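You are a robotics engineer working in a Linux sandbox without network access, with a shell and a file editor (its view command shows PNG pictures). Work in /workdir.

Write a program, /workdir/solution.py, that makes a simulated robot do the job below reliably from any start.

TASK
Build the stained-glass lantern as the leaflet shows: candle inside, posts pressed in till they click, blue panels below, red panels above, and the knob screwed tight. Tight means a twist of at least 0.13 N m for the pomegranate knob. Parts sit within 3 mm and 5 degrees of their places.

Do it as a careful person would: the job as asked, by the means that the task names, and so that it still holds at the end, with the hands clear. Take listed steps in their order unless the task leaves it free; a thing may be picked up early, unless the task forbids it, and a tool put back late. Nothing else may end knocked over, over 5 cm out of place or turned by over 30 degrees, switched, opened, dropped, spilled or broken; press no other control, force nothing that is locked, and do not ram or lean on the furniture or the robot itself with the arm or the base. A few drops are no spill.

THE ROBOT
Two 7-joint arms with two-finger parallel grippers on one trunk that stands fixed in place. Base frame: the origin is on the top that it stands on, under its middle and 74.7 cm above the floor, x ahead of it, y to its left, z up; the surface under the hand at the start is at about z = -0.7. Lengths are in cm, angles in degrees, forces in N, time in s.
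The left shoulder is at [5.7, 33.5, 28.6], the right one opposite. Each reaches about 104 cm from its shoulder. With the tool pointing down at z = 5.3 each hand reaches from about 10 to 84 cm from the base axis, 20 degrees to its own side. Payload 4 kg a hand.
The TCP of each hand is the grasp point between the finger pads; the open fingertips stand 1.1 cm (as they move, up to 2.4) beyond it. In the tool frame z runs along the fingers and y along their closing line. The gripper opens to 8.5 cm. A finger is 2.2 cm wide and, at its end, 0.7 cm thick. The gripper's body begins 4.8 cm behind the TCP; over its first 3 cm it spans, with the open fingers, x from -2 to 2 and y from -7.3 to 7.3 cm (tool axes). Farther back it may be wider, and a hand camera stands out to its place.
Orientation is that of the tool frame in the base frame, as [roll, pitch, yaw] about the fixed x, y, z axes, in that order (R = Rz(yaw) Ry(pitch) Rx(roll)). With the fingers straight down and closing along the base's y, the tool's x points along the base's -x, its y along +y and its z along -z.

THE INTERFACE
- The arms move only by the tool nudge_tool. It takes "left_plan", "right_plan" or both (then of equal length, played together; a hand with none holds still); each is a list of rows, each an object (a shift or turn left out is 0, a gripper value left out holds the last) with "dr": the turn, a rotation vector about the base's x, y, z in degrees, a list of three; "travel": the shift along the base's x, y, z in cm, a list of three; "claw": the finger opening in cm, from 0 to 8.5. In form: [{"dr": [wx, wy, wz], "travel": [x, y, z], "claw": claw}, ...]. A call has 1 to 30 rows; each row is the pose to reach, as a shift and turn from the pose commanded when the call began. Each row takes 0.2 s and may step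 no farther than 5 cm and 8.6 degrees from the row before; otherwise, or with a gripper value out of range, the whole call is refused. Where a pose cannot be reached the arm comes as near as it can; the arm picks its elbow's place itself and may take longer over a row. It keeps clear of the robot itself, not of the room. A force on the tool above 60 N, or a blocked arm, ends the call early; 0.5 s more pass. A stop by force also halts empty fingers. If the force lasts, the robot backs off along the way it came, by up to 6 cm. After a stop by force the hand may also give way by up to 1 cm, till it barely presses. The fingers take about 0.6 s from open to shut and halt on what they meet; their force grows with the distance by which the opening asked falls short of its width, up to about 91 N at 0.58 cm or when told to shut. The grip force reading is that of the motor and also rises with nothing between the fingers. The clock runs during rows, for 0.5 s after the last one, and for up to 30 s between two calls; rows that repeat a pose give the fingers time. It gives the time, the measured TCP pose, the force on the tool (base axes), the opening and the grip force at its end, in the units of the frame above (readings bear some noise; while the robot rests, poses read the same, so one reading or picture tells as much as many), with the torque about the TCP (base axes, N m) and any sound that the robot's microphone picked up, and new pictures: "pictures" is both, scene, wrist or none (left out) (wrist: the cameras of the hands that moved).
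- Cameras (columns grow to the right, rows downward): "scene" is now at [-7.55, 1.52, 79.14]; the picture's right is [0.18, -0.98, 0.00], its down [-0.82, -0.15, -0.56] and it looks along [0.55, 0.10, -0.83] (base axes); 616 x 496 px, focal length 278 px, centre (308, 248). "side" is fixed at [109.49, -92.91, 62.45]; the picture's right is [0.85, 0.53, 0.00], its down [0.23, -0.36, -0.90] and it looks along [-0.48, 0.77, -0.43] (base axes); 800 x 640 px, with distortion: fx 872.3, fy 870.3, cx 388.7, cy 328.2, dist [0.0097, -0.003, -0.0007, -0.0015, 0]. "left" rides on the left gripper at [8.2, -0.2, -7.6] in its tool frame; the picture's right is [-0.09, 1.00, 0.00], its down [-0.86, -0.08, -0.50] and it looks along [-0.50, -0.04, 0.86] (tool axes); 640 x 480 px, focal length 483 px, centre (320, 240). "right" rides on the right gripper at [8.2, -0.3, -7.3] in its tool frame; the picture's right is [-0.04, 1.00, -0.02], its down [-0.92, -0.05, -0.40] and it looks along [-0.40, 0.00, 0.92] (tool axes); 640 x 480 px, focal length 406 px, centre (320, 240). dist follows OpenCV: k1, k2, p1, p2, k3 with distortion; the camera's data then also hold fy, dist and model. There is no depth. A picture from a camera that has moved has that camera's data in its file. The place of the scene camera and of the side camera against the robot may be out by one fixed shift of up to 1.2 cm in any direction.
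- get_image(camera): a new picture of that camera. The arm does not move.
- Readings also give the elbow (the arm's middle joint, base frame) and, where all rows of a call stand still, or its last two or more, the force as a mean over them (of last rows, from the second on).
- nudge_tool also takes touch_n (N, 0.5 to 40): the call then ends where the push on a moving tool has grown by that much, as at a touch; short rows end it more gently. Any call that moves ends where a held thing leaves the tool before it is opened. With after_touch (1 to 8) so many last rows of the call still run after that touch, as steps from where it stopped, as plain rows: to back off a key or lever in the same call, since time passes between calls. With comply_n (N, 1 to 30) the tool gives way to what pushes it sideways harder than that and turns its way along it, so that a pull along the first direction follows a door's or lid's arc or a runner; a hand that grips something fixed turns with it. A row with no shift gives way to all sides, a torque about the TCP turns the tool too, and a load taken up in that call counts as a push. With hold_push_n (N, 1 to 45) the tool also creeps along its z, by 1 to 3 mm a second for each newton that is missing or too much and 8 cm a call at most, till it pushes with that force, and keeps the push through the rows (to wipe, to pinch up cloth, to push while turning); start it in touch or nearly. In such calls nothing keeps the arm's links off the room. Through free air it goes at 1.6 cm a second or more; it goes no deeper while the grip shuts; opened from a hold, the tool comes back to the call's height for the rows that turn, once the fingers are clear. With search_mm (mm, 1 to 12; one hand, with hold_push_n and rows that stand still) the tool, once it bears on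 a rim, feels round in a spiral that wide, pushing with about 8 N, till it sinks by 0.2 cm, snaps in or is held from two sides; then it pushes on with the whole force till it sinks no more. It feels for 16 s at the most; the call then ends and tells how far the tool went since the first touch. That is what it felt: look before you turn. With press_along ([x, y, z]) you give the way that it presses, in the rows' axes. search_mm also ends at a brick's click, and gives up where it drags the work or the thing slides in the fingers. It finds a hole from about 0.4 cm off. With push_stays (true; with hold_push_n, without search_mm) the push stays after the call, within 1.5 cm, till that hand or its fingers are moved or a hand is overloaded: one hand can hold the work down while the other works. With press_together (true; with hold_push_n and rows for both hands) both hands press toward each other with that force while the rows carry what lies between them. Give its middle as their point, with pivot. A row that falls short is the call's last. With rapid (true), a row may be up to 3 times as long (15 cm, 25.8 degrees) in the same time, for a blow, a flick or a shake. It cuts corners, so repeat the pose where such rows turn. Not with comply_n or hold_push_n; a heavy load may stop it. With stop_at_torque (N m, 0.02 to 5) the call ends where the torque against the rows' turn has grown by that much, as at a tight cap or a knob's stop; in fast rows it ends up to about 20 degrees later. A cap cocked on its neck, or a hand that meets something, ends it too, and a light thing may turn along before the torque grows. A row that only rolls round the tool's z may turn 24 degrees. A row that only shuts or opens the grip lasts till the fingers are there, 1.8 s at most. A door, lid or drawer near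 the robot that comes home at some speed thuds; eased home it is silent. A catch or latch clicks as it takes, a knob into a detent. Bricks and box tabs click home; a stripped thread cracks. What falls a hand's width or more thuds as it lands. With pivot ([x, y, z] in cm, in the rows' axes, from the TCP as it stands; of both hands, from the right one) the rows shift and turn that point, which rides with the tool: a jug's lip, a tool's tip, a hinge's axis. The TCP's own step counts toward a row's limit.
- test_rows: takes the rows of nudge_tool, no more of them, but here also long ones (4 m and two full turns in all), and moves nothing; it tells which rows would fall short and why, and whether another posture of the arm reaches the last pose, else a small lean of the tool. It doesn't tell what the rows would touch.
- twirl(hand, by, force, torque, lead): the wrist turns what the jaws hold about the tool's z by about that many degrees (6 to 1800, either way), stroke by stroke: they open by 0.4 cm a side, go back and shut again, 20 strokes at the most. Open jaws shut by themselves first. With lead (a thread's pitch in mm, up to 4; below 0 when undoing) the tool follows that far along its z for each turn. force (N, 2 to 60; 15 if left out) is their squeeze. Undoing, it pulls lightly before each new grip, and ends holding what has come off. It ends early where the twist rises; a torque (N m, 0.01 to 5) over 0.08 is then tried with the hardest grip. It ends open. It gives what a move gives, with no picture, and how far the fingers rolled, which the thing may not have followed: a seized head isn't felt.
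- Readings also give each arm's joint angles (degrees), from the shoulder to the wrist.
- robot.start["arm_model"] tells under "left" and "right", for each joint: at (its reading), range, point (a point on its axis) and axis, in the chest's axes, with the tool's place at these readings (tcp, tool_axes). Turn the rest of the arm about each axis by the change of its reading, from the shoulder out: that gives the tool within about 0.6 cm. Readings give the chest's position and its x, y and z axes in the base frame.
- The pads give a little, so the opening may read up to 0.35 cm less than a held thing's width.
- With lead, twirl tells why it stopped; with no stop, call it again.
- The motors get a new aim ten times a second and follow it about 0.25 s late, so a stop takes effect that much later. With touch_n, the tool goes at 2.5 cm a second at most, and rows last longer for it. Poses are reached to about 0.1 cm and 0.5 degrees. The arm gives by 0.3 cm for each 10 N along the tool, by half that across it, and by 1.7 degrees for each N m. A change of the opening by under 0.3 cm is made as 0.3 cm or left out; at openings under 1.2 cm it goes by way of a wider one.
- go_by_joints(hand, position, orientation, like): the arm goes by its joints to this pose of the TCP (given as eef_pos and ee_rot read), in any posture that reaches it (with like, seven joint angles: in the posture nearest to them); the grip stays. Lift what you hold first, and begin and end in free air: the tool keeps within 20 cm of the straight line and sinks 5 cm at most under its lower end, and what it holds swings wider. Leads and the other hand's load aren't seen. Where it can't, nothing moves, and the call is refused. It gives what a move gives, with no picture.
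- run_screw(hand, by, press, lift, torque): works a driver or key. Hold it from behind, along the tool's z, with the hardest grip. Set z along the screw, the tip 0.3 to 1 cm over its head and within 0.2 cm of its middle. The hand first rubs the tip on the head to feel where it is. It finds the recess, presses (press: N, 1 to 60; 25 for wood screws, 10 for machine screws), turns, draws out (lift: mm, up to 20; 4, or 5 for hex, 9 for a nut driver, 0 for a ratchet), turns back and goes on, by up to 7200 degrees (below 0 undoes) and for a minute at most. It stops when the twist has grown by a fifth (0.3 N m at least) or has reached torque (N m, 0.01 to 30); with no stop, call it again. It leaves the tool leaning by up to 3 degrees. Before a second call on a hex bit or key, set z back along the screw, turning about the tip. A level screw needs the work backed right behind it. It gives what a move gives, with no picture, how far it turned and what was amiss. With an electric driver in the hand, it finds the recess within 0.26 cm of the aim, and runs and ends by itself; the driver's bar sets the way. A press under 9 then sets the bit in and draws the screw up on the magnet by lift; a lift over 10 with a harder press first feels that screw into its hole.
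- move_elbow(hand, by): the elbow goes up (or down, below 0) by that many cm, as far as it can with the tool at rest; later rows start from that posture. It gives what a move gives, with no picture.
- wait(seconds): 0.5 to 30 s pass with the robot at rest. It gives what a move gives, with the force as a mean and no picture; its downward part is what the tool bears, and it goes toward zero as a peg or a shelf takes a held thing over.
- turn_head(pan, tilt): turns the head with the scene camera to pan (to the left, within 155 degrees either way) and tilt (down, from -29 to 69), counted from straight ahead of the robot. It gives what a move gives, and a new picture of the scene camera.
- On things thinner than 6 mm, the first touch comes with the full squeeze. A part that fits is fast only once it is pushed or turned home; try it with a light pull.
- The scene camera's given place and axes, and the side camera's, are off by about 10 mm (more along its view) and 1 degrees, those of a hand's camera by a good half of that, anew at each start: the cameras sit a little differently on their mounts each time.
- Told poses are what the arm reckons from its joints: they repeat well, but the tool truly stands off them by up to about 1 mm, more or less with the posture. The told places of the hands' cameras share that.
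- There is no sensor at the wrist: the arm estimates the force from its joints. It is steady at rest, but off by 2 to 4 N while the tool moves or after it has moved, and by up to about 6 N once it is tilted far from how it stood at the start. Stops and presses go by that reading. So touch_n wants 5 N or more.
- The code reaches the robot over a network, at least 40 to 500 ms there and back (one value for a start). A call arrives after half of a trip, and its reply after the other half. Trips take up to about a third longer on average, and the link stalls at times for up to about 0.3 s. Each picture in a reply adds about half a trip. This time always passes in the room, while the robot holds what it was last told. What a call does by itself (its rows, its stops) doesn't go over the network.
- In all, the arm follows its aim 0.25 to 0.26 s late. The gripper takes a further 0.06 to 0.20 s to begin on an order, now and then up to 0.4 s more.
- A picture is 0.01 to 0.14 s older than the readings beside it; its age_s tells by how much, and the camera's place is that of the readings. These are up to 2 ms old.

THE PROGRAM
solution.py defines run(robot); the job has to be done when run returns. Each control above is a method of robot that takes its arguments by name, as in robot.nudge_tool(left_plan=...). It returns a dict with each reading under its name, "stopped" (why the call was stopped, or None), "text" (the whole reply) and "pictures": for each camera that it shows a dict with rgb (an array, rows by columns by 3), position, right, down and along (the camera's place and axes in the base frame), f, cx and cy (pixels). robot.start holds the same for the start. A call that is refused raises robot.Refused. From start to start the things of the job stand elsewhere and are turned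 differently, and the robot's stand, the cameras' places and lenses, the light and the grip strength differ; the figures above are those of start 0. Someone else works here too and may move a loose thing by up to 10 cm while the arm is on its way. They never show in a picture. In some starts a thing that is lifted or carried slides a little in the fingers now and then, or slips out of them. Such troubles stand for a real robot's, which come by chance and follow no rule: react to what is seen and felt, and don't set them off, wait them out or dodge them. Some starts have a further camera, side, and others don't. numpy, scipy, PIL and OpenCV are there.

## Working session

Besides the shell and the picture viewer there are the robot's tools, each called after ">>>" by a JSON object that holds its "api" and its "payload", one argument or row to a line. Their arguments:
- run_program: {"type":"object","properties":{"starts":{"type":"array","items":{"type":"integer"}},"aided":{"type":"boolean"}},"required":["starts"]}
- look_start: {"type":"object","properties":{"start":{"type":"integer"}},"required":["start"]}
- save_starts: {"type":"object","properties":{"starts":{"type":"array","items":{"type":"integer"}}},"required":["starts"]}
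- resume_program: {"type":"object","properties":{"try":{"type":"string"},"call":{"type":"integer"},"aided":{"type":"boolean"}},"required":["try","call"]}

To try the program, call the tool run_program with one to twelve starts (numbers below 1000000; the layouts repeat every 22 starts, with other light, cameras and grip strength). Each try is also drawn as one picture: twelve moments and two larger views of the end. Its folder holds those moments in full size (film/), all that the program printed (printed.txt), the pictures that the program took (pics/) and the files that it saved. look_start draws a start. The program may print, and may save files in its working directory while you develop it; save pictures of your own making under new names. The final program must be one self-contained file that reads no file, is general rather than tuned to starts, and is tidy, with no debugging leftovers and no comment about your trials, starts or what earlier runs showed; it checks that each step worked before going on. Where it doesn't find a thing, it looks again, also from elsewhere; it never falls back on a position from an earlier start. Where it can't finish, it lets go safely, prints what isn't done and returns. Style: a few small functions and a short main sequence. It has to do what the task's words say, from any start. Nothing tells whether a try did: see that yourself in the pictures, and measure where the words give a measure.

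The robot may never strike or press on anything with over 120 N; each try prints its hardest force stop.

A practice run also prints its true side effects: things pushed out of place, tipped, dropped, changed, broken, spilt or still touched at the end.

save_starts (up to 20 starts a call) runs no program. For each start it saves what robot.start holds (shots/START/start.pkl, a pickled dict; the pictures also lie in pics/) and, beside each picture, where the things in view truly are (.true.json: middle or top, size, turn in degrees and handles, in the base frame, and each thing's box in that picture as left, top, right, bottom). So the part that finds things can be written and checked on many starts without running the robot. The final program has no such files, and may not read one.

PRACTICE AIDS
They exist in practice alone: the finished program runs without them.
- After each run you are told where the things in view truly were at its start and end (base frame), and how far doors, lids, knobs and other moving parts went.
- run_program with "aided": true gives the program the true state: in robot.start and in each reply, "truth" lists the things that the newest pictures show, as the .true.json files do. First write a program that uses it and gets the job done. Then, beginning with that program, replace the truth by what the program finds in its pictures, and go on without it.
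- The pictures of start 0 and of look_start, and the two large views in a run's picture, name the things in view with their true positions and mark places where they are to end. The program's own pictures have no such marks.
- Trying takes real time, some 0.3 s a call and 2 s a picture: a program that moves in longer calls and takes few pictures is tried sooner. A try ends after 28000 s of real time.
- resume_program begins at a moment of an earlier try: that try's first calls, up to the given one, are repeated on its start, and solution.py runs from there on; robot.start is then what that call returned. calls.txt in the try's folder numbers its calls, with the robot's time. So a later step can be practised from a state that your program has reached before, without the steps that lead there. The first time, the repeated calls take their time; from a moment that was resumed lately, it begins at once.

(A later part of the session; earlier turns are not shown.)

```bash
cd /workdir && cat src/10_geometry.py src/20_shapes.py src/25_parts.py
```

```text
"""Builds the stained-glass lantern: candle, posts, blue panels, rails, red panels, frame, roof, knob.

Parts are found by fitting edge models to the hand cameras' pictures. Lengths are in cm, angles in
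degrees, and a pose is a 4 x 4 matrix in the robot's base frame unless said otherwise.
"""
from contextlib import suppress
from copy import copy
from dataclasses import dataclass
from functools import cache, cached_property
from itertools import chain, cycle, islice, product
from operator import itemgetter

import cv2
import numpy as np
from numpy.linalg import inv, norm
from scipy.spatial import ConvexHull, cKDTree
from scipy.spatial.transform import Rotation

UP = np.array([0.0, 0.0, 1.0])
DOWN = np.diag([-1.0, 1.0, -1.0, 1.0])  # the tool with its fingers straight down
CORNERS = [(1, 1), (-1, 1), (-1, -1), (1, -1)]
last = itemgetter(-1)


class Trouble(Exception):
    """A step did not work."""


# ---------------------------------------------------------------- geometry

def pose(shift=(0, 0, 0), turn=(0, 0, 0)):
    T = np.eye(4)
    T[:3, :3], T[:3, 3] = cv2.Rodrigues(np.radians(turn))[0], shift
    return T


def yawed(angle, shift=(0, 0, 0)):
    return pose(shift, (0, 0, angle))


def raised(T, height):
    return pose(height * UP) @ T


def placed(T, position):
    return pose(position - T[:3, 3]) @ T


def scaled(factor):
    return np.diag([factor, factor, factor, 1.0])


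def apply(T, points):
    return np.asarray(points) @ T[:3, :3].T + T[:3, 3]


def unit(v):
    return v / (norm(v, axis=-1, keepdims=True) + 1e-12)


def change(A, B):
    """Shift and rotation vector that lead from pose A to pose B."""
    return B[:3, 3] - A[:3, 3], Rotation.from_matrix(B[:3, :3] @ A[:3, :3].T).as_rotvec(degrees=True)


def near(A, B, distance, angle):
    shift, turn = change(A, B)
    return norm(shift) < distance and norm(turn) < angle


def swing(a, b):
    """The shortest rotation vector that takes direction a to direction b."""
    return unit(np.cross(a, b)) * np.degrees(np.arccos(np.clip(a @ b, -1, 1)))


def heading(v):
    return np.degrees(np.arctan2(v[1], v[0]))


# ---------------------------------------------------------------- shapes

def rect(a, b, z, x=0, y=0):
    return np.array([(x + i * a, y + j * b, z) for i, j in CORNERS], float)


def box(a, b, bottom, top, x=0, y=0):
    return np.r_[rect(a, b, bottom, x, y), rect(a, b, top, x, y)]


def slat(a, b, c):
    """A box about the origin whose four edges along x are bevelled."""
    return np.r_[box(a, b, 0.13 - c, c - 0.13), box(a, b - 0.1, -c, c)]


def ring(radius, z, x=0, y=0, n=24):
    a = np.arange(n) * 2 * np.pi / n
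    return np.c_[x + radius * np.cos(a), y + radius * np.sin(a), np.full(n, z)]


def lathe(*profile, n=24):
    return np.vstack([ring(radius, z, n=n) for radius, z in profile])


class Shape:
    """A union of convex pieces, with points along its edges and along outlines drawn on its faces.

    Sunken outlines, such as panes behind a lattice, show only when they are seen face-on.
    """

    def __init__(self, pieces, outlines=(), step=0.3, sunken=False):
        self.pieces, self.outlines, self.step, self.planes, edges = pieces, () if sunken else outlines, step, [], []
        for piece in pieces:
            hull = ConvexHull(piece)
            self.planes.append(np.unique(hull.equations.round(5), axis=0))
            for (i, k), j in np.ndenumerate(hull.neighbors):
                n1, n2 = hull.equations[[i, j], :3]
                if i < j and n1 @ n2 < 0.999:
                    edges.append((*piece[np.delete(hull.simplices[i], k)], n1, n2))
        for line in outlines:
            normal = unit(np.cross(line[1] - line[0], line[2] - line[1]))
            edges += [(a, b, normal, 0 * UP) for a, b in zip(line, np.roll(line, 1, 0))]
        rows = []
        for a, b, n1, n2 in edges:
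            n, along = max(round(norm(b - a) / step), min(3, int(norm(b - a) / 0.3) + 1)), unit(b - a)
            rows += [(a + (b - a) * (i + 0.5) / n, along, n1, n2) for i in range(n)]
        p, along, n1, n2 = np.transpose(rows, (1, 0, 2))
        keep = np.minimum(self.distance(p + .01 * n1 - .003 * n2), self.distance(p + .01 * n2 - .003 * n1)) > 0
        keep |= ~n2.any(1)
        self.points, self.along, self.n1, self.n2 = p[keep], along[keep], n1[keep], n2[keep]
        self.sunken = sunken & ~self.n2.any(1)

    @cached_property
    def skin(self):
        """Points scattered densely over the surface."""
        faces = np.vstack([piece[ConvexHull(piece).simplices] for piece in self.pieces])
        areas = norm(np.cross(faces[:, 1] - faces[:, 0], faces[:, 2] - faces[:, 0]), axis=1) / 2
        faces = faces.repeat(np.ceil(30 * areas).astype(int), 0)
        return (np.random.default_rng(0).dirichlet([1, 1, 1], len(faces))[:, :, None] * faces).sum(1)

    def resized(self, factor):
        shape = copy(self)
        shape.points, shape.skin = self.points * factor, self.skin * factor
        shape.pieces, shape.outlines = ([line * factor for line in lines] for lines in (self.pieces, self.outlines))
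        shape.planes = [planes * [1, 1, 1, factor] for planes in self.planes]
        return shape

    def distance(self, points):
        return np.min([(h[:, :3] @ points.T + h[:, 3:]).max(0) for h in self.planes], 0)

    def hides(self, points, eye):
        """Which of the points lie behind the shape as seen from the eye."""
        hidden, rays = np.zeros(len(points), bool), eye - points
        starts = points + 0.03 * unit(rays)
        for h in self.planes:
            slope = h[:, :3] @ rays.T + 1e-12
            t = -(h[:, :3] @ starts.T + h[:, 3:] + 1e-3) / slope
            hidden |= np.where(slope < 0, t, 0).max(0).clip(0) < np.where(slope > 0, t, 1).min(0).clip(None, 1)
        return hidden

    def behind(self, others):
        """This shape as partly hidden by (shape, pose) pairs."""
        screened = copy(self)
        screened.planes = self.planes + [planes @ inv(T) for shape, T in others for planes in shape.planes]
        return screened

    def sharpness(self, eye):
        """How surely each edge point shows: fully on a silhouette, less on a crease, where it depends on the light."""
        rays = unit(eye - self.points)
        front1, front2 = ((rays * n).sum(1) > 0.72 * self.sunken for n in (self.n1, self.n2))
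        return (front1 ^ front2) + 0.3 * (front1 & front2 & ((self.n1 * self.n2).sum(1) < 0.75))

    def visible(self, eye):
        i = np.flatnonzero(self.sharpness(eye))
        return i[~self.hides(self.points[i] + 0.25 * self.sunken[i, None] * self.n1[i], eye)]


def joined(members):
    """One shape made of (shape, pose) pairs."""
    return Shape([apply(T, p) for shape, T in members for p in shape.pieces],
                 [apply(T, p) for shape, T in members for p in shape.outlines], members[0][0].step)


def glazed(panes):
    """A panel with these panes on both faces."""
    return Shape([slat(4.27, 0.235, 3.3)], [apply(pose(turn=(a, 0, 0)), pane) for pane in panes for a in (90, -90)], 0.2, True)


def fingertip(width):
    """How far the fingertips stand beyond the TCP at this opening."""
    return np.sqrt(5.715 ** 2 - (width / 2 - 0.6) ** 2) - 3.29


def pads(width):
    """The two rounded finger pads in the tool frame, with the seams between their rubber and metal."""
    tip, w = fingertip(width), width / 2
    face = [(0.8, tip - 4, 0), (1.1, tip - 3.7, 0), *ring(0.55, 0, 0.55, tip - 0.55, n=16)]
    pad = np.array([(s * x, w + y, z) for (x, z, _), s, y in product(face, (1, -1), (0, 0.65))])
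    seam = rect(0.25, 1.6, 1.1, w + 0.4, tip - 2.1)[:, [2, 0, 1]]
    return Shape([pad, pad * [1, -1, 1]], [seam, seam[::-1] * [1, -1, 1]], step=0.15)


def fingers(width):
    """Pads, their backs and the links that carry them, as convex pieces in the tool frame."""
    tip, w = fingertip(width), width / 2
    link = np.r_[rect(1.4, 0.7, tip - 3.6, 0, w + 0.7), rect(1.5, 1.5, tip - 4.3, 0, w + 1.5), box(2, 3.2 + w / 9, -8, -5.8, 0, 3.2 + w / 9)]
    half = [box(1.1, 0.36, tip - 3.7, tip, 0, w + 0.36), box(0.8, 0.68, tip - 3.7, tip - 0.65, 0, w + 0.68), link]
    return half + [piece * [1, -1, 1] for piece in half]


@cache
def hand_points(width):
    """Points on the whole hand in the tool frame; its upper parts are taken a little larger than they are."""
    hand = Shape(fingers(width) + [
        box(2.2, 4.5, -10, -7), lathe((4.2, -9.7), (5, -17), (5.5, -36), n=12), box(2.3, 2, -13, -8.2, 8.1),
        box(1.5, 2.2, -12, -8.2, -4.4), box(4.4, 5, -17, -13.5, 4.4)], step=0.5)
    return np.r_[hand.points, hand.skin[::25]]


# ---------------------------------------------------------------- the kit at its nominal size

PITCH, BOARD, ARC = 4.92, 0.72, np.radians([0, 30, 60, 90])
FREE = (.5, .5, .5, 5, 5, 5)
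QUARTERS = [yawed(angle) for angle in (0, 90, 180, 270)]
BASE = Shape([np.vstack([box(a, a, 0.4 - h, 0.9 + h) for a, h in zip(6.95 + 0.4 * np.cos(ARC), 0.4 * np.sin(ARC))]),
              box(6.41, 6.41, 1, 2.8)],
             [rect(0.595, 0.595, 2.8, i * PITCH, j * PITCH) for i, j in CORNERS] + [ring(1.76, 2.8, n=36)], 0.4)
CANDLE = Shape([lathe((1.59, 0), (1.69, 0.1), (1.69, 4.8), (1.59, 4.9), n=36)])
POST = Shape([box(0.555, 0.555, 0, 1.3), box(0.47, 0.47, 1.25, 15.63),
              lathe((0.34, 15.5), (0.34, 16.25), (0.21, 16.47), n=12)]
             + [apply(T, np.r_[box(0.335, 0.335, 1.25, 15.44, 0.605, 0.605), rect(0.215, 0.215, 15.63, 0.615, 0.615)])
                for T in QUARTERS], step=0.6)
BLUE_PANEL = glazed([apply(yawed(22.5), ring(1.27, 0.05, n=8))] + [rect(0.76, 0.55, 0.05, 2.19 * i, 2 * j) for i, j in CORNERS])
RED_PANEL = glazed([ring(0.9, 0.05, 1.05 * i, 1.05 * j, 4) for i, j in CORNERS + [(-2, 0), (0, 0), (2, 0)]])
RAIL = Shape([slat(3.86, 0.567, 0.567), slat(4.33, 0.24, 0.56)], step=0.2)
FRAME = Shape([apply(T, box(6.12, 1.17, 0, 1.22, 0, 4.95)) for T in QUARTERS],
              [ring(0.39, 1.22, i * PITCH, j * PITCH, 12) for i, j in CORNERS], 0.4)
ROOF = Shape([np.r_[box(4.8, 4.8, 0.76, 1.02), rect(1.22, 1.22, 3.55)], np.r_[rect(3.55, 3.55, 0), box(3.74, 3.74, 0.2, 0.8)],
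              lathe((1.13, 3.4), (1.13, 4.91), (1, 5.06)), lathe((0.21, 5), (0.21, 6.12), n=12)])
KNOB = Shape([lathe((0.88, 0), (1.215, 0.5), (1.34, 1.2), (1.19, 1.9), (1.02, 2.25), (0.38, 2.8)),
              lathe((0.36, 2.75), (0.62, 3.2), n=12)])
POST_BOARD = Shape([box(15.05, 14.1, 0, BOARD)] + [box(1.4, 1.4, 0.5, 2, -3.3, y) for y in (-9.9, -3.3, 3.3, 9.9)], step=1)
PANEL_BOARD = Shape([box(15.05, 14.1, 0, BOARD)]
                    + [box(0.85, 3.8, 0.5, 1.7, x, y) for x, y in product((-3.85, 1.45, 6.7, 12), (-6.45, 6.45))], step=1)
LEAFLET = Shape([np.r_[rect(0.1, 20, 0.2, 7.1), rect(0, 20, 25.6, -7.2)]], step=1)
PEDESTAL = Shape([lathe((6, 0), (6, 35), n=12), box(6.5, 6.5, 0, 1.5)], step=1)


@dataclass(eq=False)
class Grasp:
    """The tool's pose on a part, the part's width there, the opening to come with, and how poor a choice it is."""
    pose: np.ndarray
    width: float
    opening: float
    cost: float

    @cached_property
    def hand(self):
        """Points on the open and on the closed hand, in the tool frame."""
        closed = hand_points(round(self.width, 1))
        return np.r_[hand_points(round(self.opening, 1)), closed[closed[:, 2] > -3] - 0.15 * UP]


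class Kind:
    """A sort of thing at the kit's size.

    turns: the rotations that leave it the same. doubt: how freely it can stand, along and about its axes.
    grips: places for the pads' round ends (y is the closing line), each with the width there; the first is best.
    seats: its places in the frame of the lantern's base. entry: how far it sinks into a seat.
    """

    def __init__(self, name, scale, shape, turns=(), doubt=(), grips=(), leans=(), seats=(), entry=0):
        self.name, self.turns, self.doubt, self.entry, self.grasps = name, turns, doubt, entry * scale, []
        self.shape = shape.resized(scale)
        self.middle, self.seats = self.shape.points.mean(0), [placed(T, T[:3, 3] * scale) for T in seats]
        for (grip, width), lean, room in product(grips, leans, (2, 0.8, 0.4)):
            T = placed(grip, grip[:3, 3] * scale) @ pose(0.55 * abs(np.sin(np.radians(lean))) * UP, (0, lean, 0))
            T = T @ DOWN @ pose((0.55 - fingertip(width * scale)) * UP)
            cost = abs(lean) / 12 + min(3, norm((grip - grips[0][0])[:3, 3])) + (room < 1) + 4 * (room < 0.5)
            if width + room < 8:
                self.grasps.append(Grasp(T, width * scale, width * scale + room, cost))


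def kit(s):
    def sides(z, x=0):
        return [T @ pose((x, PITCH, z)) for T in QUARTERS]

    def across(x, y):
        return pose((x, y, 0), (-90, 0, 0))

    flips = [pose(turn=turn) for turn in ((0, 0, 0), (0, 0, 180), (180, 0, 0), (0, 180, 0))]
    round_, flat = [yawed(a) for a in range(0, 360, 30)], (.5, .5, .02, .1, .1, 5)
    small, wide = range(-40, 41, 10), [*range(-60, 61, 10), -90, 90]
    panel = [(pose((x, 0, z)), 0.48) for x, z in product((0, -1.2, 1.2, -2.2, 2.2), (2.1, 2.6))]
    panel += [(across(x, 0.33), 6.6) for x in (-1.5, 1.5, -2.3, 2.3, -3.2, 3.2)]
    rail = [(pose((x, 0, 0.15)), 1.13) for x in (0, -0.8, 0.8, -1.5, 1.5, -3, 3)]
    rail += [(across(x, 0.15), 1.13) for x in (-1.2, 1.2, -2.8, 2.8)]
    return {kind.name: kind for kind in [
        Kind("base", s, BASE, [pose()], flat, [(T @ yawed(a, (0, 4.05, 2.2)), 4.7) for T, a in product(QUARTERS, (0, 180))],
             small, [pose()]),
        Kind("candle", s, CANDLE, round_, flat, [(pose(3.1 * UP), 3.4)], wide, [pose(1.27 * UP)], 1.53),
        Kind("post", s, POST, QUARTERS, (.5, .5, .02, 2, 2, 5), [(pose((x, 0, 13.4)), 1.89) for x in (0, -0.3, 0.3)],
             wide, sides(1.55, PITCH), 1.25),
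        Kind("blue panel", s, BLUE_PANEL, flips, flat, panel, small, sides(6.1), 14.4),
        Kind("rail", s, RAIL, flips, (.5, .5, .5, .1, 5, 5), rail, small, sides(9.97), 7.8),
        Kind("red panel", s, RED_PANEL, flips, flat, panel, small, sides(13.83), 6.65),
        Kind("frame", s, FRAME, QUARTERS, FREE, [(yawed(a, (0, 4.95, 0.72)), 2.34) for a in (0, 180)], small,
             [pose(17.18 * UP)], 0.85),
        Kind("roof", s, ROOF, QUARTERS, FREE, [(yawed(a, 4.32 * UP), 2.25) for a in (0, 45)], small,
             [pose(17.68 * UP)], 0.76),
        Kind("knob", s, KNOB, round_, flat, [(pose(0.8 * UP), 2.66)], wide, [pose(22.74 * UP)], 1.3),
        Kind("post board", s, POST_BOARD), Kind("panel board", s, PANEL_BOARD),
        Kind("leaflet", 1, LEAFLET), Kind("pedestal", 1, PEDESTAL)]}


@dataclass(eq=False)
class Thing:
    kind: Kind
    pose: np.ndarray
    redness: float = 0.0

    @property
    def points(self):
        return apply(self.pose, self.kind.shape.points)

    @property
    def fallen(self):
        return abs(self.pose[2, 2]) < 0.8

    def variations(self):
        """The same thing slid along its length; a panel also tipped about its top."""
        along = self.pose[:3, np.ptp(self.kind.shape.points, axis=0).argmax()]
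        top = pose((*self.pose[:2, 3], self.points[:, 2].max()))
        moves = [pose(d * along) for d in np.linspace(-3.5, 3.5, 11)]
        moves += [top @ pose(turn=a * along) @ inv(top) for a in (-45, -25, -12, -6, 6, 12, 25, 45) if "panel" in self.kind.name]
        return [Thing(self.kind, move @ self.pose) for move in moves]
```

```bash
cd /workdir && cat src/30_vision.py src/35_find.py src/37_heights.py src/40_arm.py
```

```text
# ---------------------------------------------------------------- edge fitting

def camera_pose(picture):
    axes = np.transpose([picture[key] for key in ("right", "down", "along")])
    return pose(picture["position"], Rotation.from_matrix(axes).as_rotvec(degrees=True))


def sample(image, pixels):
    return cv2.remap(image, pixels.astype("f4"), None, cv2.INTER_LINEAR)


class View:
    """A hand camera's picture, with the tool pose it was taken from and a mask of what is in the way."""

    def __init__(self, picture, tool, mount, wood):
        self.tool, self.mount, self.wood = tool, mount, wood
        self.focal, self.centre = picture["f"], np.array([picture["cx"], picture["cy"]]) - 0.5
        self.image = cv2.GaussianBlur(picture["rgb"].astype("f4"), (0, 0), 0.8)
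        self.mask_out([])

    @property
    def camera(self):
        return self.tool @ self.mount

    def pixels(self, to_camera, points):
        q = apply(to_camera, points)
        return q[..., :2] / np.maximum(q[..., 2:], 0.3) * self.focal + self.centre

    def mask_out(self, pieces):
        """Hides convex pieces that are given in the tool frame."""
        mask = np.ones(self.image.shape[:2], "f4")
        for piece in pieces:
            cv2.fillConvexPoly(mask, cv2.convexHull(self.pixels(inv(self.mount), piece).astype("i4")), 0)
        self.mask = cv2.erode(mask, np.ones((9, 9)), borderValue=0)
        return self

    def colours(self, points):
        """The picture's colours at a grid of points, and which of them it shows."""
        pixels = self.pixels(inv(self.camera), points)
        return sample(self.image, pixels), sample(self.mask, pixels)

    def shows(self, points):
        return self.colours(points[None])[1].mean() > 0.6


def match_edges(shape, view, to_camera, reach):
    """Pairs each visible edge point with the picture's edge across it: points, pixels, normals, sharpness, weights."""
    eye = inv(to_camera)[:3, 3]
    i = shape.visible(eye)
    i = i[sample(view.mask, view.pixels(to_camera, shape.points)[None])[0, i] > 0.9]
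    if not len(i):
        return np.zeros((0, 3)), np.zeros((0, 2)), np.zeros((0, 2)), np.zeros(0), np.zeros(0)
    points = shape.points[i]
    pixels = view.pixels(to_camera, points)
    along = unit(view.pixels(to_camera, points + 0.01 * shape.along[i]) - pixels)
    across = along[:, ::-1] * [1, -1]
    offsets = np.arange(-reach - 1.5, reach + 1.6, 0.5)
    lines = pixels[:, None] + offsets[:, None] * across[:, None]
    colours = np.mean([sample(view.image, lines + k * along[:, None]) for k in (-1, 0, 1)], 0)
    steps = norm(colours[:, 4:] - colours[:, :-4], axis=2)
    before, at, after, offsets = steps[:, :-2], steps[:, 1:-1], steps[:, 2:], offsets[3:-3]
    contrast = at / (norm(colours[:, 3:-3], axis=2) + 40) * sample(view.mask, lines[:, 3:-3])
    weights = np.where((at >= before) & (at > after), contrast ** 2 / (contrast ** 2 + 0.06 ** 2), 0)
    best = np.arange(len(points)), (weights * np.exp(-0.5 * (offsets / reach) ** 2)).argmax(1)
    peak = 0.25 * (before - after)[best] / np.minimum((before - 2 * at + after)[best], -1e-6)
    pixels += (offsets[best[1]] + peak.clip(-0.3, 0.3))[:, None] * across
    return points, pixels, across, shape.sharpness(eye)[i], weights[best]


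def solve(terms, spread, reaches):
    """Finds the parameters q that lay shapes on the edges of views, and the share of edges that agree.

    A term is (shape, view, function from q and view to the shape's pose in that camera's frame).
    """
    spread = np.array(spread, float) + 1e-5
    q = np.zeros(len(spread))
    for reach in reaches:
        matches = [(view, place, *match_edges(shape, view, place(q, view), reach)) for shape, view, place in terms]
        if sum(len(match[-1]) for match in matches) < 8:
            return q, 0.0
        sharpness, strength = (np.concatenate([match[k] for match in matches]) for k in (-2, -1))

        def misses(q):
            return np.concatenate([((view.pixels(place(q, view), points) - pixels) * across).sum(1)
                                   for view, place, points, pixels, across, *_ in matches if len(points)])

        miss = misses(q)
        slopes = np.transpose([(misses(q + d) - miss) * 1e3 for d in np.diag(spread) * 1e-3])
        step = np.zeros(len(q))
        for width in np.geomspace(reach, max(0.8, reach / 4), 8):
            weight = sharpness * strength / (1 + ((miss + slopes @ step) / width) ** 2) ** 2
            step = -np.linalg.solve(slopes.T * weight @ slopes + np.eye(len(q)), slopes.T * weight @ miss + q / spread)
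        q = q + step * spread
    return q, np.average(strength * np.exp(-0.5 * ((miss + slopes @ step) / 0.8) ** 2), weights=sharpness)


def fit(shape, T, views, spread, reaches=(8, 5, 3, 2, 2)):
    """Refines a shape's pose and tells how well it fits. Spread is the doubt along and about its own axes."""
    def moved(q):
        return T @ pose(q[:3], q[3:])

    q, score = solve([(shape, view, lambda q, view: inv(view.camera) @ moved(q)) for view in views], spread, reaches)
    return moved(q), score


# ---------------------------------------------------------------- finding things

CELL = 0.15
# What a part's tint should be: weights for red, green and blue, and the least that they add up to.
COLOURS = {"candle": ((0, 0, 1), 0.35), "knob": ((1, -1, 0), 0.3), "rail": ((1, -2, 1), 0),
           "blue panel": ((-1, 0, 1), 0.3), "red panel": ((-1, 1, 0), 0.25)}


def level_grid(views, z):
    """Points in a level plane under the cameras."""
    eyes = np.array([view.camera[:3, 3] for view in views])
    (x0, y0, _), (x1, y1, _) = eyes.min(0) - 0.45 * eyes[0, 2], eyes.max(0) + 0.45 * eyes[0, 2]
    x, y = np.mgrid[x0:x1:CELL, y0:y1:CELL]
    return np.dstack([x, y, np.full(x.shape, z)])


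def evidence(views, grid):
    """What the views agree on in a level plane: edges (as vectors of twice their angle) and dark spots."""
    edges, lightest, count = 0, 0, 0.3
    for view in views:
        colours, shown = view.colours(grid)
        (dx, dy), light = np.gradient(colours, axis=(0, 1)), norm(colours, axis=2) + 40
        edge = ((dx + 1j * dy) ** 2).sum(2) / light ** 2
        edges, count = edges + shown * edge / (abs(edge) + 0.03 ** 2), count + shown
        lightest = np.maximum(lightest, light * shown)
    darkness = 1 - lightest / (cv2.blur(lightest, (35, 35)) + 1)
    return np.array([edges.real / count, edges.imag / count, np.tanh(3 * darkness)]) * (count > 2)


def candidates(shape, rest, views, yaws, count, dark=0):
    """The poses, turned and shifted from the resting pose, at which the shape's main outline shows best."""
    i = shape.visible(apply(inv(rest), 1000 * UP))
    points, along = apply(rest, shape.points[i]), shape.along[i] @ rest[:3, :3].T
    level = max((abs(points[:, 2] - z) < 0.15 for z in sorted(points[:, 2])), key=sum)
    grid = level_grid(views, points[level, 2].mean())
    points, along = points[level] @ [1, 1j, 0] / CELL, along[level] @ [1, 1j, 0]
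    fields, half, scores = evidence(views, grid), int(abs(points).max()) + 3, []
    for turn in np.exp(1j * np.radians(yaws)):
        cells, edge = (points * turn).round() + half * (1 + 1j), -(along * turn) ** 2
        templates = (np.histogram2d(cells.real, cells.imag, range(2 * half + 2), weights=weights)[0] / len(edge)
                     for weights in (edge.real, edge.imag, dark * abs(edge)))
        score = sum(cv2.filter2D(field, -1, template) for field, template in zip(fields, templates))
        scores.append(cv2.GaussianBlur(score, (0, 0), 0.7))
    best, which = np.max(scores, 0), np.argmax(scores, 0)
    peaks = np.argwhere((best == cv2.dilate(best, np.ones((13, 13)))) & (best > 0.15))
    peaks = sorted(map(tuple, peaks), key=lambda cell: -best[cell])[:count]
    return [yawed(yaws[which[cell]], grid[cell] * [1, 1, 0]) @ rest for cell in peaks]


def slip(held, views):
    """How a part has moved in the hand that took the views. It may have slid down, and a post may have swung."""
    still, shape = copy(views[-1]), joined([(held.kind.shape, held.pose)])
    still.image = np.mean([view.image for view in views], 0)
    spread = (0, 0, .02, 0, 0, 0) if "panel" in held.kind.name else (.03, .003, .03, .05, .15, .05)
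    fits = [fit(shape, raised(still.tool, -d), [still], spread) for d in np.arange(-0.25, 2.1, 0.25)]
    for angle in np.arange(-12, 12.1, 1.5) if held.kind.name == "post" else ():
        T, score = fit(shape, still.tool @ pose(UP, (0, angle, 0)) @ pose(-UP), [still], spread)
        fits.append((T, score - 0.06))
    return inv(still.tool) @ max(fits, key=last)[0]


def tints(views, points):
    """The logarithms of red, green and blue that the views show at these points, less those of the base's wood."""
    shown = [np.log(colours[mask > 0.9] + 10) - view.wood for view in views for colours, mask in [view.colours(points[None])]]
    return np.vstack(shown + [np.zeros(3)])


def off_colour(part, views):
    """How far a part's colour is from what it should be."""
    name, points = part.kind.name, (part.points + apply(part.pose, part.kind.middle)) / 2
    if name not in COLOURS or "panel" in name and not part.fallen:
        return 0
    if "panel" in name:  # the panes beside its middle
        points = apply(part.pose, list(product((-2.4, -2, 2, 2.4), [0], (-0.3, 0, 0.3))))
    if name == "candle":  # its sides take on the colour of the ground
        points[:, 2] = part.points[:, 2].max()
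    weights, least = COLOURS[name]
    return max(0, least - np.median(tints(views, points) @ weights))


def allowance(part):
    """A standing candle's sides are as pale as the boards, so it fits less well. A rail is upright in case of doubt."""
    return {("candle", False): 0.1, ("rail", True): -0.06}.get((part.kind.name, bool(part.fallen)), 0)


def redness(part, views):
    """Above zero for a red panel and below for a blue one. If it stands its colour tells, else the panes that fitted."""
    if part.fallen:
        return 1 if part.kind.name == "red panel" else -1
    glass = apply(part.pose, list(product(np.linspace(-3.3, 3.3, 24), [0], np.linspace(-1.5, 2.2, 12))))
    views = sorted((view for view in views if view.shows(glass)),
                   key=lambda view: abs(unit((view.camera - part.pose)[:3, 3]) @ part.pose[:3, 1]))
    red, green, blue = tints(views[-2:], glass).T
    return np.percentile(red - green, 75) + np.percentile(red - blue, 15) - 0.07


# ---------------------------------------------------------------- keeping clear

class Heights:
    """A map of how high the things on the table stand: as they are, and with room to spare round them."""

    def __init__(self, things, table):
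        self.close = np.full((800, 1200), table, "f4")
        for thing in things:
            points = apply(thing.pose, thing.kind.shape.skin)
            np.maximum.at(self.close, self.cells(points), points[:, 2].astype("f4"))
        self.close = cv2.erode(cv2.dilate(self.close, np.ones((7, 7))), np.ones((5, 5)))
        self.roomy = cv2.dilate(self.close, cv2.getStructuringElement(cv2.MORPH_ELLIPSE, (15, 15)))
        self.travel = np.maximum(self.roomy, table + 6) + 1.5

    @staticmethod
    def cells(points):
        return tuple(((points[:, :2] + [15, 90]) / CELL).astype(int).clip(0, [799, 1199]).T)

    def bed(self, face):
        """The height at which the middle of a flat face comes to rest when it is let down, and its normal then."""
        middle, ground = face.mean(0), np.c_[face[:, :2], self.close[self.cells(face)]]
        planes = ConvexHull(np.r_[ground, [middle - 20 * UP]]).equations
        return min(((middle[2] - (n[:3] @ middle + n[3]) / n[2], n[:3]) for n in planes if n[2] > 0.1), key=itemgetter(0))

    def gap(self, level, points):
        """How far the points stay above one of the maps."""
        return (points[:, 2] - level[self.cells(points)]).min()


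# ---------------------------------------------------------------- arms

PLAIN_POSTURE = [-32, 1, 0, 89, 0, 90, 42]  # either arm's joint angles at home with the elbow up


class Arm:
    """One arm with its gripper and hand camera."""

    def __init__(self, robot, name):
        self.robot, self.name, self.side = robot, name, 1 if name == "left" else -1
        model = robot.start["arm_model"][name]
        shoulder, elbow, wrist = np.array(model["point"])[[1, 3, 5]]
        self.shoulder = shoulder + robot.start["chest position"]
        self.links = norm(elbow - shoulder), norm(wrist - elbow), norm(model["tcp"] - wrist)
        self.home = yawed(170 * self.side, (34, 50 * self.side, 40)) @ DOWN
        self.heard = ""
        self.read(robot.start)
        self.held = None  # a held thing has its pose in the tool frame
        self.told_mount = inv(self.pose) @ camera_pose(robot.start["pictures"][name])
        self.mount, self.wood = self.told_mount.copy(), np.zeros(3)  # all views share these, so they change in place

    def read(self, reply):
        self.reply, self.width, self.torque = reply, reply[self.name + "_grip_width"], reply[self.name + "_moment"][2]
        self.joints = reply[self.name + "_joint angles"]
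        self.heard += str(reply.get("heard") or "")
        turn = Rotation.from_euler("xyz", reply[self.name + "_ee_rot"], degrees=True)
        self.pose = pose(reply[self.name + "_eef_pos"], turn.as_rotvec(degrees=True))

    def look(self):
        picture = self.robot.get_image(camera=self.name)["pictures"][self.name]
        return View(picture, camera_pose(picture) @ inv(self.told_mount), self.mount, self.wood).mask_out(fingers(self.width))

    def look_from(self, T, **options):
        self.move(T, **options)
        return self.look()

    def over(self, position, yaw):
        """The tool pose that puts the camera at this place, looking straight down."""
        return yawed(yaw + 90, position) @ pose(turn=(180, 0, 0)) @ inv(self.mount)

    def wrist(self, T):
        """The wrist's place as seen from the shoulder."""
        return T[:3, 3] - self.links[2] * T[:3, 2] - self.shoulder

    def angles(self, T):
        """The tool's lean (a rotation vector), its yaw, and that yaw counted from the wrist's mid-range."""
        lean = swing(-UP, T[:3, 2])
        middle = heading(self.wrist(T)) + 175 * self.side
        twist = (heading(-(pose(turn=-lean) @ T)[:3, 0]) - middle + 180) % 360 - 180
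        return lean, middle + twist, twist

    def reaches(self, T, spare=0.0):
        wrist, (upper, lower, _) = self.wrist(T), self.links
        span = norm(wrist)
        if not 25.5 + spare < span < upper + lower - 1.6 - spare or T[2, 2] > -0.55 or T[1, 3] * self.side < -26:
            return False
        droop = np.degrees(np.arccos((lower ** 2 + span ** 2 - upper ** 2) / (2 * lower * span)))
        forearm = apply(pose(turn=droop * unit(np.cross(UP, wrist))), unit(wrist))
        bend = norm(swing(forearm, T[:3, 2]))
        return 22 + 4 * spare < bend < 114 - 4 * spare and abs(self.angles(T)[2]) < 150 - 15 * spare

    def line(self, A, B, step=4.5):
        """Poses from A to B, turning the way round that the wrist allows."""
        (lean0, yaw0, _), (lean1, yaw1, _) = self.angles(A), self.angles(B)
        shift = B[:3, 3] - A[:3, 3]
        n = int(max(norm(shift) / step, (abs(yaw1 - yaw0) + norm(lean1 - lean0)) / 8)) + 1
        return [pose(A[:3, 3] + t * shift, lean0 + t * (lean1 - lean0)) @ yawed(yaw0 + t * (yaw1 - yaw0)) @ DOWN
                for t in np.arange(1, n + 1) / n]

    def route(self, A, B, heights, width, held):
        """Poses that lead up from A, across everything in the way and down to B; none if out of reach."""
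        points = hand_points(round(width, 1))
        if held:
            points = np.r_[points, apply(held.pose, held.kind.shape.points)]

        def clear_level(T):
            return T[2, 3] - heights.gap(heights.travel, apply(T, points))

        def lifted(T, level):
            return raised(T, max(0, level - T[2, 3]))

        def leg(A, B):
            level = max(map(clear_level, [A] + self.line(A, B, 1.5)))
            up, down = lifted(A, level), lifted(B, level)
            return self.line(A, up) + [up] + self.line(up, down) + [down] + self.line(down, B)

        nearer = [pose(0.4 * (self.home - T)[:3, 3] * [1, 1, 0]) @ T for T in (B, A)]
        detours = [[]] + [[lifted(T, clear_level(T))] for T in nearer]
        ways = (sum(map(leg, [A] + via, via + [B]), []) for via in detours)
        return next((way for way in ways if all(self.reaches(T, -0.3) for T in way)), [])

    def follow(self, poses, claw=None, **options):
        """Goes through the poses and tells whether it got to the last one."""
        poses = [self.pose] + poses
        for i in range(1, len(poses), 30):
            rows = [dict(travel=shift.tolist(), dr=turn.tolist(), **({} if claw is None else {"claw": float(claw)}))
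                    for shift, turn in (change(poses[i - 1], T) for T in poses[i:i + 30])]
            self.read(self.robot.nudge_tool(**{self.name + "_plan": rows}, **options))
            if self.held and ("left the tool" in self.reply["text"] or self.width < 0.15):
                self.held = None
                raise Trouble(f"a part slipped from the {self.name} hand")
            if self.reply["stopped"] or not near(poses[i + len(rows) - 1], self.pose, 1, 3):
                return False
        return True

    def move(self, T, step=4.5, **options):
        return self.follow(self.line(self.pose, T, step) + [T, T], **options)

    def travel(self, T, heights, claw=None):
        """Goes over the things on the table to T. If its joints run out on the way, it unwinds and tries again."""
        for _ in range(2):
            way = self.route(self.pose, T, heights, claw or self.width, self.held)
            if way and self.follow(way + [T, T], claw):
                return
            if way and self.reply["stopped"]:
                break
            self.unwind()
        raise Trouble(f"the {self.name} arm could not get to {T[:3, 3].round()}")

    def lower(self, T, height):
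        """Lowers the tool onto T from this height, slowly at both ends, till it touches; gives the height left."""
        levels = [height]
        while levels[-1] > -0.7:
            levels.append(levels[-1] - (0.5 if 1 < levels[-1] < height - 2 else 0.18))
        self.follow([raised(T, level) for level in levels], touch_n=6)
        return (self.pose - T)[2, 3]

    def grip(self, claw):
        self.follow([self.pose] * 2, claw)

    def roll_to(self, angle):
        """Turns the wrist's last joint to this angle."""
        turn = self.side * (angle - self.joints[6])
        self.follow([self.pose @ yawed(a) for a in np.linspace(0, turn, int(abs(turn) / 8) + 2)])

    def unwind(self):
        """Rises, turns the wrist to the middle of its range, goes home and takes a plain posture there."""
        self.move(raised(self.pose, self.home[2, 3] - self.pose[2, 3]))
        self.roll_to(0)
        self.move(self.home)
        if abs(self.joints[2]) > 25 and self.pose[2, 3] > self.home[2, 3] - 5:
            turn = Rotation.from_matrix(self.home[:3, :3]).as_euler("xyz", degrees=True)
            with suppress(self.robot.Refused):
                self.read(self.robot.go_by_joints(hand=self.name, position=self.home[:3, 3].tolist(),
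                                                  orientation=turn.tolist(), like=PLAIN_POSTURE))
```

```bash
cd /workdir && cat src/45_calibrate.py src/50_table.py
```

```text
# ---------------------------------------------------------------- hand cameras

def survey(arm, shift=0):
    """Pictures from above of this arm's half of the table."""
    places = [(x, y) for y, way in ((54, 1), (37, -1), (20, 1), (3, -1)) for x in (31, 46, 61)[::way]]
    return [arm.look_from(arm.over((x - shift, (y + shift) * arm.side, 48), 180), claw=8.5) for x, y in places]


def circle(arm, centre):
    """Pictures of one place, with the camera turned four ways."""
    away, views = unit((centre - arm.shoulder) * [1, 1, 0]), []
    for twist in (-125, -45, 45, 125):
        upright = arm.over(43 * UP, heading(away) + 175 * arm.side + twist)
        poses = [pose(centre, lean * np.cross(away, UP)) @ upright for lean in range(5, 30, 3)]
        views += [arm.look_from(T) for T in [T for T in poses if arm.reaches(T, 0.3)][:1]]
    return views


def align_with_fingers(arm, views):
    """Corrects the camera's place by where the fingers show; returns a picture of the fingers alone."""
    still, shape = copy(views[0]).mask_out([]), pads(arm.width)
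    still.image = np.median([view.image for view in views], 0)
    shifts = product(np.linspace(-1.2, 1.2, 8), np.linspace(-1.2, 1.2, 8), np.linspace(-2.8, 2.8, 9))
    fits = (fit(shape, still.tool @ pose(arm.mount[:3, :3] @ d), [still], (1, 1, 1, 0, 0, 0), (14, 8, 4, 2, 2))
            for d in shifts)
    arm.mount[:] = inv(max(fits, key=last)[0]) @ still.camera
    for view in views:
        view.mask_out(fingers(arm.width))
    return still


def spot_base(views):
    """The rough pose and size of the lantern's base, and how well it fits."""
    found = []
    for size in (0.96, 1, 1.04, 1.08):
        shape = BASE.resized(size)
        for T in candidates(shape, pose(-0.5 * UP), views, np.arange(0, 90, 3), 3):
            found.append((size, *fit(shape, T, views, (1, 1, 1, 0, 0, 3))))
    return max(found, key=last, default=(1, np.eye(4), 0))


def calibrate(arm):
    """Finds how the camera sits on the hand, from the fingers and the base: views, base pose, kit size."""
    for shift in (0, 5, -3):
        views = survey(arm, shift)
        still = align_with_fingers(arm, views)
        size, rough, _ = spot_base(views[6:])
        around, tool = circle(arm, rough[:3, 3]), views[-2].tool

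        def attempt(tilt):
            def unpack(q):
                fix = pose(q[:3], q[3:6] + tilt)
                return fix, placed(rough, apply(tool @ fix @ inv(tool), rough[:3, 3]) + q[6:9]) @ yawed(q[9]), size + q[10]

            def base_in(q, view):
                fix, T, s = unpack(q)
                return inv(view.tool @ fix @ view.mount) @ T @ scaled(s)

            terms = [(BASE, view, base_in) for view in views[6:] + around]
            terms.append((pads(arm.width), still, lambda q, view: inv(unpack(q)[0] @ view.mount)))
            q, score = solve(terms, [0.1] * 3 + [1] * 6 + [3, 0.03], (8, 6, 4, 3, 2, 2))
            return *unpack(q), score

        fix, base, size, score = max(map(attempt, product((-0.8, 0, 0.8), (-0.8, 0, 0.8), [0])), key=last)
        if score > 0.55:
            arm.mount[:] = fix @ arm.mount
            arm.wood += np.median(tints(views, apply(base, size * ring(3.3, 2.8, n=60))), 0)
            arm.move(arm.home)
            return views, base, size
    raise Trouble("the lantern's base was not found")


# ---------------------------------------------------------------- what is on the table

STEPS = ("base", "candle", "post", "blue panel", "rail", "red panel", "frame", "roof", "knob")
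NUDGES = [(0, 0, 0), (0.3, 0, 0), (-0.3, 0, 0), (0, 0.3, 0), (0, -0.3, 0)]
UPRIGHT, FALLEN = (0, 0, 0), (90, 0, 0)
LEFT_PARTS, RIGHT_PARTS = ("post", "frame", "roof", "candle", "knob"), ("blue panel", "red panel", "rail")


class Table:
    """Where the lantern, the loose parts and the fixtures are."""

    def __init__(self, base, size, arms):
        self.kinds, self.size, self.level, self.base = kit(size), size, base[2, 3], base
        self.loose, self.built = [Thing(self.kinds["base"], base)], []  # built parts have poses in the base's frame
        self.fixtures = [Thing(self.kinds["pedestal"], pose((*arm.shoulder[:2], self.level))) for arm in arms]

    def things(self):
        return [Thing(part.kind, self.base @ part.pose) for part in self.built] + self.loose + self.fixtures

    def heights(self, without=None):
        return Heights([thing for thing in self.things() if thing is not without], self.level)

    def build_in(self, part, seat):
        self.loose.remove(part)
        self.built.append(Thing(part.kind, inv(self.base) @ seat))

    def free_seats(self, kind):
        filled = [part.pose for part in self.built if part.kind is kind]
        return [self.base @ T for T in kind.seats if not any(near(T, P, 1, 360) for P in filled)]

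    def to_do(self):
        return [kind for kind in map(self.kinds.get, STEPS) if self.free_seats(kind)]

    def missing(self, kind):
        return len(self.free_seats(kind)) - sum(part.kind is kind for part in self.loose)

    def taken(self, part):
        """Whether something else is at the part's middle."""
        middle, name = apply(part.pose, [part.kind.middle]), part.kind.name
        margin = 0 if name == "knob" or "panel" in name and part.fallen else 0.35
        return any(thing.kind.shape.distance(apply(inv(thing.pose), middle))[0] < margin for thing in self.things())

    def neighbours(self, parts):
        """The loose parts, other than posts, that lie close to these, and then those close to them."""
        queue = list(parts)
        for part in queue:
            gaps = {other: part.kind.shape.distance(apply(inv(part.pose), other.points)).min() for other in self.loose}
            for other in sorted(gaps, key=gaps.get):
                if gaps[other] < 3 and other not in queue and other.kind.name != "post":
                    queue.append(other)
                    yield other

    def resting(self, kind, turn=UPRIGHT, height=0.0):
        T = pose(turn=turn)
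        return raised(T, self.level + height * self.size - apply(T, kind.shape.points)[:, 2].min())

    def depths(self, points):
        """How far the points lie under the top of the table or of a board."""
        under = points * [1, 1, 0] + (self.level + BOARD / 2) * UP
        on_board = sum(board.kind.shape.distance(apply(inv(board.pose), under)) < -0.2 for board in self.boards())
        return self.level + BOARD * self.size * on_board - points[:, 2]

    def settled(self, kind, T):
        """A pose that is almost on the table or a board put onto it, and made level if it almost is."""
        axis = max(np.r_[T[:3, :3].T, -T[:3, :3].T], key=last)
        level = placed(pose(turn=swing(axis, UP)) @ T, T[:3, 3]) if axis[2] > 0.999 else T
        depth = self.depths(apply(level, kind.shape.points)).max()
        return raised(level, depth) if -0.15 < depth < 0.6 else T

    def free_places(self, part, turn=UPRIGHT, yaws=(0, 90), step=4):
        """Poses for a part on flat and empty ground, those with the most room round them first."""
        heights, rest, places = self.heights(part), self.resting(part.kind, turn), []
        others = cKDTree(np.vstack([thing.points for thing in self.things()
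                                    if thing is not part and thing not in self.boards()]))
        for x, y, yaw in product(range(26, 59, step), range(-40, 41, step), yaws):
            T = yawed(yaw, (x, y, 0)) @ rest
            points = apply(T, part.kind.shape.skin[::5])
            ground = heights.close[heights.cells(points)].min()
            if heights.roomy[heights.cells(points)].max() < min(ground + 0.1, self.level + 1):
                room = min(others.query(points[::20])[0].min(), 8) - 0.05 * norm((T - part.pose)[:2, 3])
                places.append((raised(T, ground - self.level), room))
        return [T for T, room in sorted(places, key=last, reverse=True)]

    def screened(self, part, T):
        """A part's shape as its neighbours hide it at this pose."""
        close = [thing for thing in self.things() if norm((thing.pose - T)[:2, 3]) < (35 if thing in self.fixtures else 9)]
        return part.kind.shape.behind([(thing.kind.shape, inv(T) @ thing.pose) for thing in close if thing is not part])

    def in_sight(self, part, views):
        """Whether at least two of the views show most of the part."""
        shape = self.screened(part, part.pose)
        eyes = [apply(inv(part.pose), view.camera[:3, 3]) for view in views if view.shows(part.points)]
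        return sum(len(shape.visible(eye)) > 0.55 * len(part.kind.shape.visible(eye)) for eye in eyes) > 1

    def boards(self):
        return [thing for thing in self.fixtures if "board" in thing.kind.name]

    def refit(self, part, views, poses=(), reaches=(5, 4, 3, 2)):
        """A part as the views show it, starting from its own or from these poses, and how well it fits."""
        fits, doubt = [], part.kind.doubt if abs(part.pose[2, 2]) > 0.999 else FREE
        for T in poses or [part.pose]:
            for stage in (reaches, [2]):  # what hides the part changes as the fit moves it
                T, score = fit(self.screened(part, self.settled(part.kind, T)), T, views, doubt, stage)
            seen = Thing(part.kind, self.settled(part.kind, T))
            sunk = np.mean(self.depths(seen.points) > 0.3)
            fits.append((seen, score + allowance(seen) - off_colour(seen, views) - 0.3 * sunk))
        return max(fits, key=last)

    def refit_lantern(self, views, poses=()):
        """Tells whether the views show the lantern, where it stood or else at one of these poses."""
        shape = joined([(part.kind.shape, part.pose) for part in self.built])
        poses = poses or [pose(d) @ self.base for d in NUDGES]
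        T, score = max((fit(shape, T, views, (.5, .5, 0, 0, 0, 2)) for T in poses), key=last)
        if score > 0.42:
            self.base = max(T @ QUARTERS, key=lambda T: T[:3, 0] @ self.base[:3, 0])
        return score > 0.42

    def find_fixture(self, name, views, side):
        """Adds a fixture that stands to this side of the base."""
        kind = self.kinds[name]
        poses = candidates(kind.shape, self.resting(kind), views, np.arange(-45, 45, 1.5), 99)
        poses = [T for T in poses if (T - self.base)[:2, 3] @ side > 12][:14]
        fits = [fit(kind.shape, T, views, (1, 2, 0, 0, 0, 1), (30, 20, 12, 8, 5, 3, 2)) for T in poses]
        self.fixtures += [Thing(kind, T) for T, score in sorted(fits, key=last)[-1:] if score > 0.3]

    def guesses(self, kind, views, turns, heights):
        """Parts of this kind wherever the views suggest one, resting in one of these ways."""
        poses, count = [], 50 if kind.name == "rail" else 4 * self.missing(kind) + 6
        for rest in (self.resting(kind, *way) for way in product(turns, heights)):
            radius = norm(apply(rest, kind.shape.points)[:, :2], axis=1).max()
            alike = sum(np.allclose(rest[2], (rest @ turn)[2]) for turn in kind.turns)
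            poses += candidates(kind.shape, rest, views, np.arange(0, 360 / alike, 17 / radius), count, kind.name in ("post", "knob"))
        return [Thing(kind, T) for T in poses]

    def find(self, guesses, views, standards=(0.62, 0.5)):
        """Adds missing parts from the best guesses. Guesses that fall short are shifted, tipped and tried again."""
        def possible(part):
            return self.missing(part.kind) > 0 and not self.taken(part) and self.in_sight(part, views)

        fits = []
        for enough in standards:
            fits = sorted(fits + [self.refit(guess, views) for guess in filter(possible, guesses)], key=last, reverse=True)
            unsure = []
            for part, score in fits:
                if score > enough and possible(part):
                    part.redness = redness(part, views)
                    self.loose.append(part)
                elif len(unsure) < 8 and not any(near(part.pose, other.pose, 1.5, 360) for other in unsure) and possible(part):
                    unsure.append(part)
            guesses = [guess for part in unsure if part.pose[2, 3] < self.level + 6 for guess in part.variations()]

    def sort_panels(self):
        blue, red = self.kinds["blue panel"], self.kinds["red panel"]
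        panels = sorted((part for part in self.loose if part.kind in (blue, red)), key=lambda part: part.redness)
        blues = max(sum(part.redness < 0 for part in panels), len(panels) - len(self.free_seats(red)))
        for i, part in enumerate(panels):
            part.kind = blue if i < min(blues, len(self.free_seats(blue))) else red

    def take_stock(self, left, right):
        self.find_fixture("leaflet", left[6:] + right, (-1, 0))
        self.find_fixture("post board", left, (0, 1))
        self.find_fixture("panel board", right, (0, -1))
        for name in LEFT_PARTS + RIGHT_PARTS:
            views, turns = left if name in LEFT_PARTS else right, [UPRIGHT, FALLEN] if name == "rail" else [UPRIGHT]
            self.find(self.guesses(self.kinds[name], views, turns, [BOARD] if name == "post" else [0, BOARD]), views)
        self.sort_panels()

    def refresh(self, views):
        """Fits the things in sight anew, and forgets the loose parts that are no longer where they were."""
        base = self.kinds["base"]
        if self.built and sum(view.shows(Thing(base, self.base).points) for view in views) > 1 and not self.refit_lantern(views):
            self.refit_lantern(views, [T for guess in self.guesses(base, views, [UPRIGHT], [0]) for T in guess.pose @ QUARTERS])
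        for board in [board for board in self.boards() if self.in_sight(board, views)]:
            board.pose = fit(board.kind.shape, board.pose, views, (1, 1, 0, 0, 0, 1), (12, 8, 5, 3, 2))[0]
        for part in [part for part in self.loose if self.in_sight(part, views)]:
            seen, score = self.refit(part, views)
            part.pose = seen.pose
            if score < 0.45:
                self.loose.remove(part)

    def search(self, views):
        """Looks for the missing parts: standing, fallen, or left in or on their seats."""
        due = self.to_do()[0]
        guesses = [Thing(due, raised(seat, h)) for seat in self.free_seats(due) for h in np.arange(0, due.entry + 0.3, 0.4)]
        for kind in [kind for kind in self.to_do() if self.missing(kind) > 0]:
            guesses += self.guesses(kind, views, [UPRIGHT], (0, BOARD, 1.7))
            if kind.name not in ("base", "frame", "roof"):
                guesses += self.guesses(kind, views, [FALLEN], (0, BOARD, 1.2, 1.7, 2.2, 2.7))
        self.find(guesses, views, (0.62, 0.56, 0.5))
        self.sort_panels()

    def review(self, views):
        """After a mishap, finds the lantern and the parts again. One that sits right and needs no force is built."""
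        due = self.to_do()[0]
        self.refresh(views)
        self.search(views)
        for part, seat in product(self.loose, self.free_seats(due)):
            fits = any(near(T, seat, 0.28, 2.5) for T in part.pose @ due.turns)
            if part.kind is due and fits and due.name not in ("base", "post", "knob"):
                self.build_in(part, seat)
```

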